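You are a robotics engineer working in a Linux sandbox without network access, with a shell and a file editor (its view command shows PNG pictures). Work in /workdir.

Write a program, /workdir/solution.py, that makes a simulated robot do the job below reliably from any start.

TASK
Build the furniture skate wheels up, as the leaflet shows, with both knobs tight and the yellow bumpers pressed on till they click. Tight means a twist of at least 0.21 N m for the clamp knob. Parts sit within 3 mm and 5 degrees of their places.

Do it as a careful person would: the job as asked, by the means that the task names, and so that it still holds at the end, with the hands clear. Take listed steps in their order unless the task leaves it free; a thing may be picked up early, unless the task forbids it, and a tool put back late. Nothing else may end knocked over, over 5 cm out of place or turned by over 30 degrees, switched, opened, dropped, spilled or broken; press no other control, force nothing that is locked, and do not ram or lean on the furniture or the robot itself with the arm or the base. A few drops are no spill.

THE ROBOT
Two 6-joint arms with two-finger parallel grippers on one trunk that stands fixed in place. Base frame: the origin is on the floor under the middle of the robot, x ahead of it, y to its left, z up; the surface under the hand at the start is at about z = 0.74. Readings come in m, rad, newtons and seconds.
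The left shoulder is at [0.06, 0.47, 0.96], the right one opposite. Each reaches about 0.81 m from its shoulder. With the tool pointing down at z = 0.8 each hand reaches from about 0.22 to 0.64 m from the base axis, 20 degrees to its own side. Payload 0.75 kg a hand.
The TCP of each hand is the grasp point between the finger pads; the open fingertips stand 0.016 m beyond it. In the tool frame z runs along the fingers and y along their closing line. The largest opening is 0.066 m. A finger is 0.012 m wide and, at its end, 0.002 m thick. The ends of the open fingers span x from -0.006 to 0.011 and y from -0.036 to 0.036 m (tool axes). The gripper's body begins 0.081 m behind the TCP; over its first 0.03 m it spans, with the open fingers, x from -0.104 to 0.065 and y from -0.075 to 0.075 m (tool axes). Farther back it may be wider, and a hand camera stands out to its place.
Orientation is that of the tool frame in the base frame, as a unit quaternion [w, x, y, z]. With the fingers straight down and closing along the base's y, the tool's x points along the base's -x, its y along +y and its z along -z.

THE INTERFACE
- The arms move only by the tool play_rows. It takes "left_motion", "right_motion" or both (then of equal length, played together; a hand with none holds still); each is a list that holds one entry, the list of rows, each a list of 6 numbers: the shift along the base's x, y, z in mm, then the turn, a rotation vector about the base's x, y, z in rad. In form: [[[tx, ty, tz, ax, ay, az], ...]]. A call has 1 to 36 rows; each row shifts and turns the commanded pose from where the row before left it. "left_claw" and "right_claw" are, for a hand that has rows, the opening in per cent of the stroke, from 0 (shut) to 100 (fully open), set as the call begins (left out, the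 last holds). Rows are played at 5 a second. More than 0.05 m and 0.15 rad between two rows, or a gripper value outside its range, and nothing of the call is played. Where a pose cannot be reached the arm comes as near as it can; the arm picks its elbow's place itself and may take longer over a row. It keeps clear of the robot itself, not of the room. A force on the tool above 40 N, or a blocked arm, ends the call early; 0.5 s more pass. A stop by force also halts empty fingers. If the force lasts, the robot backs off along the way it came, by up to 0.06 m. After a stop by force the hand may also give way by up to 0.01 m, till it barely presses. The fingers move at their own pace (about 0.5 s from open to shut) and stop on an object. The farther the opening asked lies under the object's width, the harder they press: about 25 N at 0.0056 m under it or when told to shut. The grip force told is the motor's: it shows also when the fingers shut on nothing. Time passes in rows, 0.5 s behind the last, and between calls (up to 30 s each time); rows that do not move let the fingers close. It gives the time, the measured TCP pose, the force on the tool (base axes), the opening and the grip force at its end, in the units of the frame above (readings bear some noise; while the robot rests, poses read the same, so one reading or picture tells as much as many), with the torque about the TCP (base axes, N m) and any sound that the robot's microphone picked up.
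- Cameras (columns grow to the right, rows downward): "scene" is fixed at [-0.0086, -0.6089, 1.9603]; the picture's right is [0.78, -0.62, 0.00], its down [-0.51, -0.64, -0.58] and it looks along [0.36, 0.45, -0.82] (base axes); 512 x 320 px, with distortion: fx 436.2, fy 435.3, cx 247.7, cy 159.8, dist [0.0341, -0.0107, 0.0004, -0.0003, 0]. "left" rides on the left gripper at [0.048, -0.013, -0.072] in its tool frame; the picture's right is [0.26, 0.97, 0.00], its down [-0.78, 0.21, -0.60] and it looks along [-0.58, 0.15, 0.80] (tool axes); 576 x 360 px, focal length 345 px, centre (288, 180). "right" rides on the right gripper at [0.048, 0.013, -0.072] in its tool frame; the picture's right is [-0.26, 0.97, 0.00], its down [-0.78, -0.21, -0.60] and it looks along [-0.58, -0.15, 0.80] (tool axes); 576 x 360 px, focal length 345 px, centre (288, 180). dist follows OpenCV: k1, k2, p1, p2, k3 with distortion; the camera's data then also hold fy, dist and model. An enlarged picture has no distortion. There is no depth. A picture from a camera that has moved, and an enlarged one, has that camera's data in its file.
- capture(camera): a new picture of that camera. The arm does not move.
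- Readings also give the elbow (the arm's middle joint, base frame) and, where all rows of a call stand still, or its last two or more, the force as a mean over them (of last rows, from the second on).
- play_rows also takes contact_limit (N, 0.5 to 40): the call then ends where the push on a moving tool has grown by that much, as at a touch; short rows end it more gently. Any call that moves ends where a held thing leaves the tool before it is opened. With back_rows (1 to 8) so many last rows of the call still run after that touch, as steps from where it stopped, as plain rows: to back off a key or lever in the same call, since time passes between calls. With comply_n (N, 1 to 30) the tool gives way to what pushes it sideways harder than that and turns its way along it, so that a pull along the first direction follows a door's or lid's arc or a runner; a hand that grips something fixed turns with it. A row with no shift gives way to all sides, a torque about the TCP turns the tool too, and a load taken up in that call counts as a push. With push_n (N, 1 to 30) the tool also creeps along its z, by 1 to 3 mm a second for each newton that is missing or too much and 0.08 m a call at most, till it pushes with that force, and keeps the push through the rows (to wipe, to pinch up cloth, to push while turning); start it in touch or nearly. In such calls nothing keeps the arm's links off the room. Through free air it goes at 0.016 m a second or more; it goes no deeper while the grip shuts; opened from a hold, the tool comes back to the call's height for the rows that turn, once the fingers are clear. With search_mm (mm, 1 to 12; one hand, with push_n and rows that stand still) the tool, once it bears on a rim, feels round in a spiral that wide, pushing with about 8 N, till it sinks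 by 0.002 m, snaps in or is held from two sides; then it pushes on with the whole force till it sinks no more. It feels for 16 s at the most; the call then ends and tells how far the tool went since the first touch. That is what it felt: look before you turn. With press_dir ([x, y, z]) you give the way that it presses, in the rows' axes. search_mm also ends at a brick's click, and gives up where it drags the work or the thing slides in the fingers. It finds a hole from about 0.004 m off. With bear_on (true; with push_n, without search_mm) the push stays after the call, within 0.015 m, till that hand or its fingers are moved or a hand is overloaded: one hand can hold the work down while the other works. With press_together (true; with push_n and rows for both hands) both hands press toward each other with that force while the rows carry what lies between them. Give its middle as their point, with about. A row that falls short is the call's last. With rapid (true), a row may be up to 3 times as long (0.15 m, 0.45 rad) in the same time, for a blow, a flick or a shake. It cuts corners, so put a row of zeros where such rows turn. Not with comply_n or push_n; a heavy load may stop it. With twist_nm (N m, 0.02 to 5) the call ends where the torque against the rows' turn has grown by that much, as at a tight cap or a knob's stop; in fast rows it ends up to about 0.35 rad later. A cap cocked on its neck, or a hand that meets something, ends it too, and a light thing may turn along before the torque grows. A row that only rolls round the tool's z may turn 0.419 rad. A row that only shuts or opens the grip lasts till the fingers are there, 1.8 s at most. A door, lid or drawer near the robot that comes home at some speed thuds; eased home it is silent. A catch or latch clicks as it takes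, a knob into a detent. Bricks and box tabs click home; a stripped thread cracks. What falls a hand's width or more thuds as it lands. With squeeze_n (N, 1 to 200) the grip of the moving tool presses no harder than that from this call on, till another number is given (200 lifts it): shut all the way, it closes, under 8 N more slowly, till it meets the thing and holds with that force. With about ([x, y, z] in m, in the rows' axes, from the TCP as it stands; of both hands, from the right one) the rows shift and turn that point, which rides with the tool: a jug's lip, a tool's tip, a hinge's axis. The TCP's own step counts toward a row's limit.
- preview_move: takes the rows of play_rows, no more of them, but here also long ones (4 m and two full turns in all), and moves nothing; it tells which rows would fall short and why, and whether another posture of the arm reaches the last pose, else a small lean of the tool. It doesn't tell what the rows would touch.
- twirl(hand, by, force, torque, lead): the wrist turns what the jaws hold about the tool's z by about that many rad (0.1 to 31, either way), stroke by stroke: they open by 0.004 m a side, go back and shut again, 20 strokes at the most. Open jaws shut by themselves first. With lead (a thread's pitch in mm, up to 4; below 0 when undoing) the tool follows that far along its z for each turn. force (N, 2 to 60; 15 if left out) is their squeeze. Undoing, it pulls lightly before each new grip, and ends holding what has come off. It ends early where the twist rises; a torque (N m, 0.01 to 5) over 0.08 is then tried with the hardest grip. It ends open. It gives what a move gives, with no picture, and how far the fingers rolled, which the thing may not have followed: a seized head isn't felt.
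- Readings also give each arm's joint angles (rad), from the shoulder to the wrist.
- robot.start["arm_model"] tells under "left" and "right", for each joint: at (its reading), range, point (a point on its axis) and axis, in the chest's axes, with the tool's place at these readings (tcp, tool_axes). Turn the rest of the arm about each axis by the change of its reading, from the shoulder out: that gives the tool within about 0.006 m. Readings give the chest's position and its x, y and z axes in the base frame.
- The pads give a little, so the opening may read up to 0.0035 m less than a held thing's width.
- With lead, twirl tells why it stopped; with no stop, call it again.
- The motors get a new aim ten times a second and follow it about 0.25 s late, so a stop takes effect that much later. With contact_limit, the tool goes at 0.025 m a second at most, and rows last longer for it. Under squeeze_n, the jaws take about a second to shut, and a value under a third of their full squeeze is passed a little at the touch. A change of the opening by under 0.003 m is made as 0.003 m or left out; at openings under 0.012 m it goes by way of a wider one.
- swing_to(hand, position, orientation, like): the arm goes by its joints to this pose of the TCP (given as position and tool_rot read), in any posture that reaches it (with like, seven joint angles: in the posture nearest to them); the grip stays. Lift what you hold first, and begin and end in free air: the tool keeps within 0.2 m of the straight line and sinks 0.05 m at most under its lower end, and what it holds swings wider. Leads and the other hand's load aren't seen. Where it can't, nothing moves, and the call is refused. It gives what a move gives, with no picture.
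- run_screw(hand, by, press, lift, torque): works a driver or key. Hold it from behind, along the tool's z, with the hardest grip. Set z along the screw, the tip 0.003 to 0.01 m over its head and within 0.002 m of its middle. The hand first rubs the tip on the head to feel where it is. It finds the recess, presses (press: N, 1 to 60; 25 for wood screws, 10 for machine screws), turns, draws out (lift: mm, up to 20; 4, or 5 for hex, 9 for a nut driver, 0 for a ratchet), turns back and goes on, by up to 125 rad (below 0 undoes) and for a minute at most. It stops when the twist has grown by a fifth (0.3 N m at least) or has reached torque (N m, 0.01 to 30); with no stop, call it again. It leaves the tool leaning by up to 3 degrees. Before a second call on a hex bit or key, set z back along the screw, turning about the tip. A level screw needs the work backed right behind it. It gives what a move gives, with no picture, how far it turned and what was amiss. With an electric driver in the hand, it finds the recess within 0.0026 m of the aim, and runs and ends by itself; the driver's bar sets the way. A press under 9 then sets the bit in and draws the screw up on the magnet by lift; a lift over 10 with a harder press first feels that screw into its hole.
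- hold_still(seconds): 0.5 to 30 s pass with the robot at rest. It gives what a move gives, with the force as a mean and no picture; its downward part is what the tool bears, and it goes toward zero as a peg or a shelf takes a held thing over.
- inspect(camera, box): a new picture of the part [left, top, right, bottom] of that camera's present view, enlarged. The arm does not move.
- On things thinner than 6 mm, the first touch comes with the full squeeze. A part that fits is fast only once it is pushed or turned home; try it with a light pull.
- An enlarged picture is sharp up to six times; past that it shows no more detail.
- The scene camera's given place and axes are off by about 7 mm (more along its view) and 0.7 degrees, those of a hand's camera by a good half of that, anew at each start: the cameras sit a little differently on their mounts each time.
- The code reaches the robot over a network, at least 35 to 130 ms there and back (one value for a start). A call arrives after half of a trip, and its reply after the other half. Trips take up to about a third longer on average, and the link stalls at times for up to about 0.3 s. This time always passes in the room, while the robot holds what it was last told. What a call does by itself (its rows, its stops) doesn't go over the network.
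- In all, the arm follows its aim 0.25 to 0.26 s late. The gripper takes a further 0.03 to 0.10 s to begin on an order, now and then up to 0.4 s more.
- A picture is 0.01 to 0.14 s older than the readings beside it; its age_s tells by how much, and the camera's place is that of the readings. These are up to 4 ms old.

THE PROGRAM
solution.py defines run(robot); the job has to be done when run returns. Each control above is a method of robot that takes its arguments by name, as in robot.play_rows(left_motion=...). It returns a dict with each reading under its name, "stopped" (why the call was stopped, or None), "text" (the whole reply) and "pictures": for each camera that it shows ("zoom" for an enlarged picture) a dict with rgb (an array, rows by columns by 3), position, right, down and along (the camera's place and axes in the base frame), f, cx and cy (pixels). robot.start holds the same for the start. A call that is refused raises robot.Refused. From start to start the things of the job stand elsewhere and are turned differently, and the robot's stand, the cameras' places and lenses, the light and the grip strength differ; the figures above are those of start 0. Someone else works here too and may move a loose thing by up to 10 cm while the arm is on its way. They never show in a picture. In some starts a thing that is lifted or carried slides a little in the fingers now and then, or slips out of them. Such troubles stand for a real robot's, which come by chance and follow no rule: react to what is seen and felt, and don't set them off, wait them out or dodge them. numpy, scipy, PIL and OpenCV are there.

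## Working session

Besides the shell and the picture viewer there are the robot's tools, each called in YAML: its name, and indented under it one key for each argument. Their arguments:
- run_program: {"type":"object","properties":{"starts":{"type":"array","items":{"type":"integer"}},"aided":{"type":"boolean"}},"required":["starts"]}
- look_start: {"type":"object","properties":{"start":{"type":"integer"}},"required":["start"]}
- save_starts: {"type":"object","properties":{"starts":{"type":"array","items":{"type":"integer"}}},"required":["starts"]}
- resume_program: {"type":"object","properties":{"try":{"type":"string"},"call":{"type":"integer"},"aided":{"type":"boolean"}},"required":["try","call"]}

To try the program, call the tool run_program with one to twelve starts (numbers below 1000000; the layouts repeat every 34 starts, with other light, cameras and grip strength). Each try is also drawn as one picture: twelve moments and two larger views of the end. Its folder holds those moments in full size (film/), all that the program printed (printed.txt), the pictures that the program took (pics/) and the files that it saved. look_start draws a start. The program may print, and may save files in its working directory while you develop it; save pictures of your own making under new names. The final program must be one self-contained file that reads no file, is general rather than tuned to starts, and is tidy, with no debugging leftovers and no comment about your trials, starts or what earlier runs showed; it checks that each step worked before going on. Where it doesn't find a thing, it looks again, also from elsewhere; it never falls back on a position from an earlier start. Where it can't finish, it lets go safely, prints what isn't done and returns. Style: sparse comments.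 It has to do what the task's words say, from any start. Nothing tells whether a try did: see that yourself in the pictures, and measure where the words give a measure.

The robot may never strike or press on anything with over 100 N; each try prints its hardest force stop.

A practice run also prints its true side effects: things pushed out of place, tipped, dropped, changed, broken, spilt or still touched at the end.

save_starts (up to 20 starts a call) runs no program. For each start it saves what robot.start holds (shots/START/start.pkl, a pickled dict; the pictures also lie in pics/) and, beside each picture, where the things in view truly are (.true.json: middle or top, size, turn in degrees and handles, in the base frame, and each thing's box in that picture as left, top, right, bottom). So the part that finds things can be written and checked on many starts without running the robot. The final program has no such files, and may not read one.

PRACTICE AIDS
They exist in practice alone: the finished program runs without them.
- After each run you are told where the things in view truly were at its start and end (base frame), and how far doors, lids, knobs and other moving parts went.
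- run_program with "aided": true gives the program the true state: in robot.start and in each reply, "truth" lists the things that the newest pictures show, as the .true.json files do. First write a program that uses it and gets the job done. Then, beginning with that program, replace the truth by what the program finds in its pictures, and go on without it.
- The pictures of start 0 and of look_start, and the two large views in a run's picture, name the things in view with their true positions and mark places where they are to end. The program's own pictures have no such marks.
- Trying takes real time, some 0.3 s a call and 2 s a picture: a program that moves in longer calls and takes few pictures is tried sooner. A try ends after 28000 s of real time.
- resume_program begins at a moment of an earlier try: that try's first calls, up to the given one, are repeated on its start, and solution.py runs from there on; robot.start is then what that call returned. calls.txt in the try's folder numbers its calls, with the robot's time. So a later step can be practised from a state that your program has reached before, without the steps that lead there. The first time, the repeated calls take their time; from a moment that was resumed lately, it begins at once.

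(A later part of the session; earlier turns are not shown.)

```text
truly, parts that move: castor wheel turns from 0 (shut) to 360 (open) degrees: 0 at the start, 0 to 0 on the way, 0 at the end; castor wheel turns from 0 (shut) to 360 (open) degrees: -0 at the start, -0 to -0 on the way, -0 at the end; castor wheel turns from 0 (shut) to 360 (open) degrees: 0 at the start, 0 to 0 on the way, -0 at the end; castor wheel turns from 0 (shut) to 360 (open) degrees: 3.9 at the start, 3.9 to 3.9 on the way, 3.9 at the end; castor wheel turns from 0 (shut) to 360 (open) degrees: -0.9 at the start, -0.9 to -0.9 on the way, -0.9 at the end; castor wheel turns from 0 (shut) to 360 (open) degrees: -0.9 at the start, -0.9 to -0.9 on the way, -0.9 at the end; castor wheel turns from 0 (shut) to 360 (open) degrees: -1 at the start, -1 to 42.7 on the way, 42.7 at the end; castor wheel turns from 0 (shut) to 360 (open) degrees: -1 at the start, -1 to -1 on the way, -1 at the end
The skate is built.
calls 637 pics 70 time 1088 cpu 41

start 101: the program ran to its end; ended at 1150 s after 688 calls; force stops 1, the hardest at 40 N; side effects: none; picture: runs/026_start101/film.png
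truly, at the start (base frame, m): castor middle [0.52, 0.215, 0.775], turned -90.0 degrees; castor middle [0.704, 0.299, 0.772], turned 107.0 degrees; castor middle [0.52, -0.255, 0.775], turned -90.0 degrees; castor middle [0.661, -0.277, 0.775], turned -62.0 degrees; keeper bar middle [0.565, 0.305, 0.76], turned -90.0 degrees; keeper bar middle [0.506, -0.408, 0.76], turned 12.0 degrees; corner bumper middle [0.462, 0.39, 0.764], turned -107.0 degrees; corner bumper middle [0.346, 0.237, 0.75], turned 77.0 degrees; corner bumper middle [0.43, -0.245, 0.764], turned 90.0 degrees; corner bumper middle [0.435, -0.379, 0.764], turned 179.0 degrees; clamp knob middle [0.664, 0.378, 0.767], turned 6.0 degrees; clamp knob middle [0.602, -0.451, 0.767], turned 128.0 degrees; castor wheel middle [0.52, 0.215, 0.788], turned to -0.0 degrees (shut 0.0, open 360.0); castor wheel middle [0.52, -0.255, 0.788], turned to -0.0 degrees (shut 0.0, open 360.0); skate deck middle [0.535, -0.02, 0.777], turned -90.0 degrees; skate job board middle [0.535, -0.02, 0.752], turned -90.0 degrees
truly, at the end (base frame, m): castor middle [0.599, 0.066, 0.796], turned -89.0 degrees; castor middle [0.471, 0.066, 0.796], turned 91.0 degrees; castor middle [0.6, -0.104, 0.796], turned -90.0 degrees; castor middle [0.472, -0.104, 0.796], turned -90.0 degrees; keeper bar middle [0.535, 0.065, 0.784], turned -90.0 degrees; keeper bar middle [0.535, -0.104, 0.784], turned 89.0 degrees; corner bumper middle [0.448, 0.118, 0.785], turned -150.0 degrees; corner bumper middle [0.622, 0.118, 0.785], turned 101.0 degrees; corner bumper middle [0.622, -0.156, 0.785], turned 89.0 degrees; clamp knob middle [0.535, 0.066, 0.803], turned -84.0 degrees; clamp knob middle [0.535, -0.104, 0.803], turned 106.0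 degrees; orange t-shirt middle [0.521, -0.621, 0.772], its own corners (two of the hem, then the upper outer ends) [[0.436, -0.635, 0.742], [0.513, -0.617, 0.741], [0.569, -0.719, 0.741], [0.464, -0.547, 0.741]], the middle of its top edge [0.611, -0.649, 0.742], 20% lying open; towel middle [0.522, 0.636, 0.761], its own corners [[0.486, 0.609, 0.743], [0.572, 0.531, 0.743], [0.551, 0.792, 0.745], [0.388, 0.637, 0.744]], 30% lying open
truly, parts that move: castor wheel turns from 0 (shut) to 360 (open) degrees: -0 at the start, -0.2 to -0 on the way, -0.2 at the end; castor wheel turns from 0 (shut) to 360 (open) degrees: -0 at the start, -0 to -0 on the way, -0 at the end; castor wheel turns from 0 (shut) to 360 (open) degrees: -0 at the start, -0 to -0 on the way, 0 at the end; castor wheel turns from 0 (shut) to 360 (open) degrees: 3.5 at the start, 3.5 to 3.5 on the way, 3.5 at the end; castor wheel turns from 0 (shut) to 360 (open) degrees: -0.6 at the start, -0.6 to -0.6 on the way, -0.6 at the end; castor wheel turns from 0 (shut) to 360 (open) degrees: -0.3 at the start, -0.3 to -0.3 on the way, -0.3 at the end; castor wheel turns from 0 (shut) to 360 (open) degrees: -1 at the start, -1 to -1 on the way, -1 at the end; castor wheel turns from 0 (shut) to 360 (open) degrees: -0.9 at the start, -0.9 to -0.9 on the way, -0.9 at the end
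castor: it is no longer where it was
The skate is built.
calls 689 pics 86 time 1150 cpu 54

start 102: the program ran to its end; ended at 1107 s after 656 calls; force stops 0; side effects: none; picture: runs/026_start102/film.png
truly, at the start (base frame, m): castor middle [0.52, 0.215, 0.775], turned -90.0 degrees; castor middle [0.66, 0.281, 0.775], turned 97.0 degrees; castor middle [0.52, -0.255, 0.775], turned -90.0 degrees; castor middle [0.705, -0.318, 0.771], turned 1.0 degrees; keeper bar middle [0.565, 0.305, 0.76], turned -90.0 degrees; keeper bar middle [0.609, -0.318, 0.76], turned -93.0 degrees; corner bumper middle [0.388, 0.203, 0.764], turned -142.0 degrees; corner bumper middle [0.351, 0.339, 0.75], turned 42.0 degrees; corner bumper middle [0.409, -0.248, 0.764], turned -57.0 degrees; corner bumper middle [0.476, -0.341, 0.764], turned 85.0 degrees; clamp knob middle [0.503, 0.38, 0.767], turned -155.0 degrees; clamp knob middle [0.611, -0.255, 0.767], turned 125.0 degrees; castor wheel middle [0.52, 0.215, 0.788], turned to -0.0 degrees (shut 0.0, open 360.0); castor wheel middle [0.52, -0.255, 0.788], turned to -0.0 degrees (shut 0.0, open 360.0); skate deck middle [0.535, -0.02, 0.777], turned -90.0 degrees; skate job board middle [0.535, -0.02, 0.752], turned -90.0 degrees
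truly, at the end (base frame, m): castor middle [0.471, 0.066, 0.796], turned -90.0 degrees; castor middle [0.599, 0.066, 0.796], turned 90.0 degrees; castor middle [0.598, -0.104, 0.796], turned -90.0 degrees; castor middle [0.471, -0.104, 0.796], turned 90.0 degrees; keeper bar middle [0.535, 0.066, 0.784], turned -90.0 degrees; keeper bar middle [0.535, -0.104, 0.784], turned -91.0 degrees; corner bumper middle [0.621, 0.118, 0.785], turned -128.0 degrees; corner bumper middle [0.447, 0.118, 0.785], turned 14.0 degrees; corner bumper middle [0.447, -0.156, 0.785], turned -41.0 degrees; corner bumper middle [0.621, -0.156, 0.785], turned 100.0 degrees; clamp knob middle [0.534, 0.066, 0.803], turned 111.0 degrees; clamp knob middle [0.534, -0.104, 0.803], turned 85.0 degrees; orange t-shirt middle [0.521, -0.62, 0.772], its own corners (two of the hem, then the upper outer ends) [[0.436, -0.635, 0.742], [0.513, -0.617, 0.741], [0.569, -0.719, 0.741], [0.464, -0.547, 0.741]], the middle of its top edge [0.611, -0.648, 0.742], 20% lying open; towel middle [0.522, 0.636, 0.761], its own corners [[0.486, 0.609, 0.743], [0.571, 0.531, 0.743], [0.55, 0.793, 0.745], [0.388, 0.637, 0.744]], 30% lying open
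truly, parts that move: castor wheel turns from 0 (shut) to 360 (open) degrees: -0 at the start, -0 to -0 on the way, 0 at the end; castor wheel turns from 0 (shut) to 360 (open) degrees: -0 at the start, -0 to -0 on the way, -0 at the end; castor wheel turns from 0 (shut) to 360 (open) degrees: 0 at the start, -0.8 to 0 on the way, -0.8 at the end; castor wheel turns from 0 (shut) to 360 (open) degrees: -19 at the start, -19.1 to -19 on the way, -19.1 at the end; castor wheel turns from 0 (shut) to 360 (open) degrees: -0.8 at the start, -0.8 to -0.8 on the way, -0.8 at the end; castor wheel turns from 0 (shut) to 360 (open) degrees: -0.6 at the start, -0.6 to -0.6 on the way, -0.6 at the end; castor wheel turns from 0 (shut) to 360 (open) degrees: -1.5 at the start, -44.5 to -1.3 on the way, -1.9 at the end; castor wheel turns from 0 (shut) to 360 (open) degrees: -1.3 at the start, -1.3 to -1.3 on the way, -1.3 at the end
The skate is built.
calls 657 pics 77 time 1107 cpu 42

start 103: the program ran to its end; ended at 1188 s after 692 calls; force stops 0; side effects: none; picture: runs/026_start103/film.png
truly, at the start (base frame, m): castor middle [0.52, 0.215, 0.775], turned -90.0 degrees; castor middle [0.654, 0.25, 0.775], turned 108.0 degrees; castor middle [0.52, -0.255, 0.775], turned -90.0 degrees; castor middle [0.647, -0.332, 0.775], turned -103.0 degrees; keeper bar middle [0.562, 0.375, 0.76], turned 71.0 degrees; keeper bar middle [0.514, -0.395, 0.76], turned 73.0 degrees; corner bumper middle [0.398, 0.215, 0.764], turned -145.0 degrees; corner bumper middle [0.364, 0.352, 0.757], turned -180.0 degrees; corner bumper middle [0.43, -0.245, 0.764], turned 90.0 degrees; corner bumper middle [0.357, -0.333, 0.75], turned 144.0 degrees; clamp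 knob middle [0.667, 0.321, 0.767], turned -138.0 degrees; clamp knob middle [0.597, -0.41, 0.767], turned 86.0 degrees; castor wheel middle [0.52, -0.255, 0.788], turned to 0.0 degrees (shut 0.0, open 360.0); castor wheel middle [0.52, 0.215, 0.788], turned to 0.0 degrees (shut 0.0, open 360.0); skate deck middle [0.535, -0.02, 0.777], turned -90.0 degrees; skate job board middle [0.535, -0.02, 0.752], turned -90.0 degrees
truly, at the end (base frame, m): castor middle [0.598, 0.066, 0.796], turned -90.0 degrees; castor middle [0.471, 0.066, 0.796], turned 90.0 degrees; castor middle [0.47, -0.104, 0.796], turned -90.0 degrees; castor middle [0.599, -0.105, 0.796], turned -90.0 degrees; keeper bar middle [0.535, 0.065, 0.784], turned -90.0 degrees; keeper bar middle [0.536, -0.104, 0.784], turned 90.0 degrees; corner bumper middle [0.622, 0.118, 0.785], turned -128.0 degrees; corner bumper middle [0.448, 0.118, 0.785], turned -73.0 degrees; corner bumper middle [0.622, -0.156, 0.785], turned 75.0 degrees; corner bumper middle [0.448, -0.156, 0.785], turned 162.0 degrees; clamp knob middle [0.535, 0.066, 0.803], turned 138.0 degrees; clamp knob middle [0.535, -0.104, 0.803], turned 65.0 degrees; orange t-shirt middle [0.521, -0.62, 0.772], its own corners (two of the hem, then the upper outer ends) [[0.436, -0.635, 0.742], [0.513, -0.617, 0.741], [0.569, -0.719, 0.741], [0.464, -0.547, 0.741]], the middle of its top edge [0.611, -0.648, 0.742], 20% lying open; towel middle [0.522, 0.636, 0.761], its own corners [[0.486, 0.609, 0.743], [0.571, 0.531, 0.743], [0.55, 0.793, 0.745], [0.388, 0.637, 0.744]], 30% lying open
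truly, parts that move: castor wheel turns from 0 (shut) to 360 (open) degrees: 0 at the start, 0 to 1.1 on the way, 1.1 at the end; castor wheel turns from 0 (shut) to 360 (open) degrees: 0 at the start, 0 to 0 on the way, -0 at the end; castor wheel turns from 0 (shut) to 360 (open) degrees: -0 at the start, -0 to -0 on the way, -0 at the end; castor wheel turns from 0 (shut) to 360 (open) degrees: 0 at the start, 0 to 0 on the way, 0 at the end; castor wheel turns from 0 (shut) to 360 (open) degrees: 1.3 at the start, 1.3 to 1.3 on the way, 1.3 at the end; castor wheel turns from 0 (shut) to 360 (open) degrees: 1.6 at the start, 1.6 to 1.6 on the way, 1.6 at the end; castor wheel turns from 0 (shut) to 360 (open) degrees: 1.5 at the start, 1.5 to 1.5 on the way, 1.5 at the end; castor wheel turns from 0 (shut) to 360 (open) degrees: 1.5 at the start, 1.5 to 1.5 on the way, 1.5 at the end
bumper: it lies otherwise than it seemed
The skate is built.
calls 693 pics 80 time 1188 cpu 43

start 104: the program ran to its end; ended at 1214 s after 682 calls; force stops 0; side effects: none; picture: runs/026_start104/film.png
truly, at the start (base frame, m): castor middle [0.52, 0.265, 0.775], turned -90.0 degrees; castor middle [0.7, 0.297, 0.773], turned -132.0 degrees; castor middle [0.67, -0.252, 0.775], turned 152.0 degrees; castor middle [0.664, -0.351, 0.775], turned 160.0 degrees; keeper bar middle [0.641, 0.437, 0.76], turned 9.0 degrees; keeper bar middle [0.501, -0.337, 0.76], turned -156.0 degrees; corner bumper middle [0.354, 0.254, 0.75], turned 172.0 degrees; corner bumper middle [0.36, 0.328, 0.75], turned -60.0 degrees; corner bumper middle [0.418, -0.21, 0.764], turned -30.0 degrees; corner bumper middle [0.35, -0.289, 0.75], turned -93.0 degrees; clamp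 knob middle [0.564, 0.395, 0.767], turned 41.0 degrees; clamp knob middle [0.592, -0.333, 0.767], turned 1.0 degrees; castor wheel middle [0.52, 0.265, 0.788], turned to -0.0 degrees (shut 0.0, open 360.0); skate deck middle [0.535, 0.03, 0.777], turned -90.0 degrees; skate job board middle [0.535, 0.03, 0.752], turned -90.0 degrees
truly, at the end (base frame, m): castor middle [0.598, 0.115, 0.796], turned -90.0 degrees; castor middle [0.47, 0.115, 0.796], turned -90.0 degrees; castor middle [0.599, -0.055, 0.796], turned 90.0 degrees; castor middle [0.47, -0.055, 0.796], turned -90.0 degrees; keeper bar middle [0.535, 0.115, 0.784], turned 90.0 degrees; keeper bar middle [0.534, -0.055, 0.784], turned -90.0 degrees; corner bumper middle [0.621, 0.167, 0.785], turned -83.0 degrees; corner bumper middle [0.447, 0.167, 0.785], turned -90.0 degrees; corner bumper middle [0.622, -0.107, 0.785], turned -44.0 degrees; corner bumper middle [0.448, -0.107, 0.785], turned -70.0 degrees; clamp knob middle [0.535, 0.115, 0.803], turned -34.0 degrees; clamp knob middle [0.535, -0.055, 0.803], turned -11.0 degrees; orange t-shirt middle [0.521, -0.571, 0.772], its own corners (two of the hem, then the upper outer ends) [[0.436, -0.585, 0.742], [0.513, -0.567, 0.741], [0.569, -0.669, 0.741], [0.464, -0.497, 0.741]], the middle of its top edge [0.611, -0.599, 0.742], 20% lying open
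truly, parts that move: castor wheel turns from 0 (shut) to 360 (open) degrees: -0 at the start, -0 to 74.9 on the way, 48.7 at the end; castor wheel turns from 0 (shut) to 360 (open) degrees: -0 at the start, -0.6 to -0 on the way, -0.6 at the end; castor wheel turns from 0 (shut) to 360 (open) degrees: 7.1 at the start, 7.1 to 7.1 on the way, 7.1 at the end; castor wheel turns from 0 (shut) to 360 (open) degrees: -0 at the start, -0 to -0 on the way, 0 at the end; castor wheel turns from 0 (shut) to 360 (open) degrees: -0 at the start, -0 to -0 on the way, -0 at the end; castor wheel turns from 0 (shut) to 360 (open) degrees: 45 at the start, 45 to 45.7 on the way, 45.7 at the end; castor wheel turns from 0 (shut) to 360 (open) degrees: 46 at the start, 46 to 46 on the way, 46 at the end; castor wheel turns from 0 (shut) to 360 (open) degrees: 60.6 at the start, 60.6 to 60.6 on the way, 60.6 at the end
castor: it is no longer where it was
The skate is built.
calls 683 pics 106 time 1214 cpu 76

start 105: the program ran to its end; ended at 1423 s after 881 calls; force stops 0; side effects: none; picture: runs/026_start105/film.png
truly, at the start (base frame, m): castor middle [0.57, 0.265, 0.775], turned -90.0 degrees; castor middle [0.645, 0.294, 0.775], turned 173.0 degrees; castor middle [0.57, -0.205, 0.775], turned -90.0 degrees; castor middle [0.623, -0.282, 0.775], turned -4.0 degrees; keeper bar middle [0.691, 0.456, 0.76], turned -112.0 degrees; keeper bar middle [0.633, -0.422, 0.756], turned 67.0 degrees; corner bumper middle [0.456, 0.26, 0.764], turned 81.0 degrees; corner bumper middle [0.49, 0.411, 0.764], turned 36.0 degrees; corner bumper middle [0.494, -0.383, 0.764], turned 92.0 degrees; corner bumper middle [0.449, -0.294, 0.764], turned 57.0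 degrees; clamp knob middle [0.727, 0.362, 0.767], turned 74.0 degrees; clamp knob middle [0.698, -0.269, 0.767], turned 107.0 degrees; castor wheel middle [0.57, -0.205, 0.788], turned to -0.0 degrees (shut 0.0, open 360.0); castor wheel middle [0.57, 0.265, 0.788], turned to -0.0 degrees (shut 0.0, open 360.0); castor wheel middle [0.623, -0.282, 0.788], turned to -0.0 degrees (shut 0.0, open 360.0); skate deck middle [0.585, 0.03, 0.777], turned -90.0 degrees
truly, at the end (base frame, m): castor middle [0.648, 0.115, 0.796], turned -90.0 degrees; castor middle [0.521, 0.115, 0.796], turned 90.0 degrees; castor middle [0.648, -0.055, 0.796], turned -90.0 degrees; castor middle [0.521, -0.055, 0.796], turned 90.0 degrees; keeper bar middle [0.585, 0.114, 0.784], turned -90.0 degrees; keeper bar middle [0.584, -0.056, 0.784], turned 89.0 degrees; corner bumper middle [0.672, 0.167, 0.785], turned 112.0 degrees; corner bumper middle [0.498, 0.167, 0.785], turned 8.0 degrees; corner bumper middle [0.497, -0.107, 0.785], turned 122.0 degrees; corner bumper middle [0.671, -0.107, 0.785], turned 9.0 degrees; clamp knob middle [0.585, 0.115, 0.803], turned -25.0 degrees; clamp knob middle [0.584, -0.055, 0.803], turned 79.0 degrees; orange t-shirt middle [0.571, -0.57, 0.772], its own corners (two of the hem, then the upper outer ends) [[0.486, -0.585, 0.742], [0.563, -0.567, 0.741], [0.619, -0.669, 0.741], [0.514, -0.497, 0.741]], the middle of its top edge [0.661, -0.599, 0.742], 20% lying open; towel middle [0.572, 0.686, 0.761], its own corners [[0.536, 0.659, 0.743], [0.622, 0.581, 0.743], [0.601, 0.842, 0.745], [0.438, 0.687, 0.744]], 30% lying open
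truly, parts that move: castor wheel turns from 0 (shut) to 360 (open) degrees: -0 at the start, -0.5 to -0 on the way, -0.5 at the end; castor wheel turns from 0 (shut) to 360 (open) degrees: -0 at the start, -0 to 0.2 on the way, 0.2 at the end; castor wheel turns from 0 (shut) to 360 (open) degrees: -0 at the start, -0.5 to -0 on the way, -0.5 at the end; castor wheel turns from 0 (shut) to 360 (open) degrees: -0 at the start, -0.3 to -0 on the way, -0.3 at the end; castor wheel turns from 0 (shut) to 360 (open) degrees: -0.2 at the start, -0.2 to -0.2 on the way, -0.2 at the end; castor wheel turns from 0 (shut) to 360 (open) degrees: -17.4 at the start, -17.5 to 18.7 on the way, 14.3 at the end; castor wheel turns from 0 (shut) to 360 (open) degrees: -17.5 at the start, -17.5 to -17.5 on the way, -17.5 at the end; castor wheel turns from 0 (shut) to 360 (open) degrees: -17.5 at the start, -17.5 to -17.5 on the way, -17.5 at the end
The skate is built.
calls 882 pics 69 time 1423 cpu 39
```

```bash
cd /workdir; ls; wc -l src/*.py; grep -nE "PLAN|^[a-z]|STUDY|!" runs/026_start114/trace.txt | cut -c1-200 | head -120
```

```text
build.sh
cl.py
collect.py
dev.py
drops.py
e1.py
e2.py
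e3.py
e9.py
ed.py
exlib.py
exp.py
exp_board.py
fake.py
final.py
grab.py
grabjob.py
jointlog.py
kin.py
kin_test.py
lag.py
lib0.py
load.txt
loadjob.py
mk.sh
montage.py
noway.py
noway2.py
pics
rect.py
replay.py
runs
shots
show.py
sim.py
simrun.sh
sol.py
solution.py
src
src_old1
src_old2
src_old3
src_old4
src_old5
src_old6
src_old7
start0
states.py
strip.py
sumry.py
t.py
t10.py
t11.py
t12.py
t13.py
t14.py
t15.py
t16.py
t17.py
t2.py
t3.py
t4.py
t5.py
t6.py
t7.py
t8.py
t9.py
trace.py
truths.py
tt.sh
tv.py
v
views.py
  131 src/a_base.py
  158 src/b_models.py
  160 src/c_vision.py
  306 src/d_kin.py
  390 src/e_find.py
  716 src/f_job.py
 1861 total
35: 19  45.7 PLAN castor [64.0 -85.0 0.0] right cost 0.7 from [-21.3 -246.8 -20.4]  lean 25 q [ 28  44  77 -24  70 -58] -> lean 25 q [  35   52   59  -18   51 -136]
55: 41  77.6 PLAN castor [-64.0 -85.0 0.0] right cost 0.5 from [59.9 -303.1 -20.3]  lean 16 q [ 16  53  59 -16  73 -75] -> lean 15 q [  41   36   86  -14   48 -130]
73: 60 103.6 PLAN castor [64.0 85.0 0.0] left cost 1.6 from [-14.9 235.0 -20.8]  lean 35 q [-41  38  95  49  28 100] -> lean 40 q [-43  59  49  18  34 120]
95: 84 135.6 PLAN castor [-64.0 85.0 0.0] left cost 1.3 from [98.8 396.2 -20.7]  lean 32 q [-23  52  66  34  55  54] -> lean 25 q [-54  52  58  22  56 117]
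114:keeper bar: no way was found to bring it there
122:113 172.6 STUDY keeper bar 3 rank 0.99 n 493 at [163.2 282.0 -25.5] yaw 96 lean 28.7 afloat -0.4 []
123:113 172.6 PLAN keeper bar [0.0 -85.0 3.0] right cost 2.5 from [110.0 -440.9 -19.7]  lean 25 q [-13  63  43  25  76 131] -> lean 5 q [  35   52   57   -3   68 -144]
128:125 ! stopped in row 21 (right hand): the held thing left the tool; the comm []
129:keeper bar: stopped in row 21 (right hand): the held thing left the tool; the commanded pose is now the measured one
136:134 214.4 STUDY keeper bar 3 rank 0.90 n 428 at [100.7 -301.6 -20.6] yaw 146 lean 0.4 afloat 0.5 []
137:134 214.4 PLAN keeper bar [0.0 -85.0 3.0] right cost 0.7 from [100.7 -301.6 -20.6]  lean 30 q [  18   49   75  -35   44 -105] -> lean 30 q [  40   41   85  -34   36 -115]
161:keeper bar: no way was found to bring it there
169:178 279.1 STUDY keeper bar 3 rank 0.99 n 474 at [167.4 268.2 -26.4] yaw 97 lean 25.6 afloat -0.4 []
170:keeper bar: no way was found to bring it there
178:187 288.8 STUDY keeper bar 3 rank 0.99 n 492 at [167.2 268.2 -25.9] yaw 97 lean 25.9 afloat -0.3 []
183:keeper bar: no way was found to bring it there
192:204 322.8 STUDY keeper bar 3 []
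195:keeper bar: no way was found to bring it there
203:213 332.4 STUDY keeper bar 3 rank 0.99 n 492 at [164.0 254.0 -25.2] yaw 99 lean 26.9 afloat -0.3 []
204:keeper bar: no way was found to bring it there
213:222 342.6 STUDY keeper bar 3 rank 0.99 n 510 at [163.9 253.9 -25.2] yaw 99 lean 27.0 afloat -0.4 []
218:keeper bar: no way was found to bring it there
225:239 376.8 STUDY keeper bar 3 rank 0.82 n 387 at [155.8 240.7 -21.0] yaw 127 lean 18.5 afloat 0.3 []
226:239 376.8 PLAN keeper bar [0.0 85.0 3.0] left cost 6.8 from [155.8 240.7 -21.0] STAGE [-60.0 300.0 -21.2] lean 29 q [ -19   60   50  -20   43 -158] -> lean 45 q [-46  32 124 105  31  36]
240:257 417.1 PLAN keeper bar [0.0 85.0 3.0] left cost 1.5 from [-59.0 298.2 -21.4]  lean 30 q [-37  31 113  56  18  93] -> lean 30 q [-50  61  44  25  56 121]
262:282 445.5 PLAN clamp knob [0.0 85.0 15.0] left cost 0.6 from [74.9 257.9 -21.1]  lean 30 q [-28  47  77  10  27 163] -> lean 30 q [-46  52  59  10  40 159]
292:314 481.4 PLAN clamp knob [0.0 85.0 15.0] left cost -2.2 from [0.1 88.2 25.6]  lean 32 q [ -38   52   57  -25   45 -128] -> lean 35 q [ -37   53   58  -32   43 -122]
471:687 ! stopped in row 3 (left hand): the torque grew by the amount asked; the []
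498:721 1070.4 PLAN clamp knob [0.0 -85.0 15.0] right cost 0.4 from [142.9 -357.2 -20.7]  lean 20 q [  1  55  57  12  52 147] -> lean 20 q [ 30  41  76  14  47 142]
561:841 ! stopped in row 6 (right hand): the torque grew by the amount asked; th []
576:860 1370.2 PLAN bumper [87.0 -137.0 0.0] right cost 0.6 from [-83.6 -321.2 -20.8]  lean 25 q [  3  23 126  52  21  91] -> lean 25 q [ 20  53  60  20  51 130]
580:bumper: it is no longer where it was
587:872 1398.6 STUDY bumper 3 rank 0.75 n 107 at [-84.2 -321.0 -20.8] yaw -76 lean 6.9 afloat -1.6 []
591:872 1398.6 PLAN bumper [87.0 -137.0 0.0] right cost 1.1 from [-112.6 -242.0 -21.0]  lean 25 q [ 15  23 126  53  21  90] -> lean 25 q [ 18  58  50  24  61 114]
595:bumper: it is no longer where it was
601:884 1432.1 STUDY bumper 3 rank 0.81 n 116 at [-112.6 -242.8 -20.9] yaw 89 lean 7.9 afloat -2.0 []
605:884 1432.1 PLAN bumper [87.0 -137.0 0.0] right cost 1.1 from [-112.6 -242.8 -20.9]  lean 33 q [  6  31 114  49  47  60] -> lean 40 q [ 19  46  81  46  23 117]
623:904 !  ['heard: snap']
627:908 1471.3 PLAN bumper [-87.0 -137.0 0.0] right cost 0.4 from [-84.2 -321.0 -20.8]  lean 16 q [10 39 91  3 68 -6] -> lean 10 q [ 34  43  76  -2  72 -10]
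631:bumper: it is no longer where it was
637:919 1494.8 STUDY bumper 3 rank 0.75 n 108 at [-83.1 -321.2 -21.0] yaw -118 lean 0.1 afloat -0.1 []
641:919 1494.8 PLAN bumper [-87.0 -137.0 0.0] right cost 0.3 from [-83.1 -321.2 -21.0]  lean 15 q [  4  27 113  23  39  89] -> lean 15 q [27 35 93 19 52 91]
644:bumper: it is no longer where it was
651:931 1524.9 STUDY bumper 3 rank 0.75 n 107 at [-84.4 -320.9 -20.7] yaw 14 lean 7.5 afloat -1.7 []
655:931 1524.9 PLAN bumper [-87.0 -137.0 0.0] right cost 0.5 from [-84.4 -320.9 -20.7]  lean 15 q [ 12  38  92  -2  66 -31] -> lean 10 q [ 37  42  79  -7  69 -35]
673:949 !  ['heard: snap']
677:953 1554.8 PLAN bumper [87.0 137.0 0.0] left cost 1.2 from [-104.7 225.4 -20.6]  lean 40 q [-25  37 106 -70  38 -56] -> lean 40 q [ -33   56   59  -20   25 -152]
697:978 ! stopped in row 6 (left hand): the force on the tool passed its limit a []
703:991 !  ['heard: snap']
707:995 1611.4 PLAN bumper [-87.0 137.0 0.0] left cost 0.5 from [-178.2 271.9 -35.2]  lean 10 q [-43  27 119   4  23 163] -> lean 10 q [-47  45  73   1  51 163]
725:1016 !  ['heard: snap']
```

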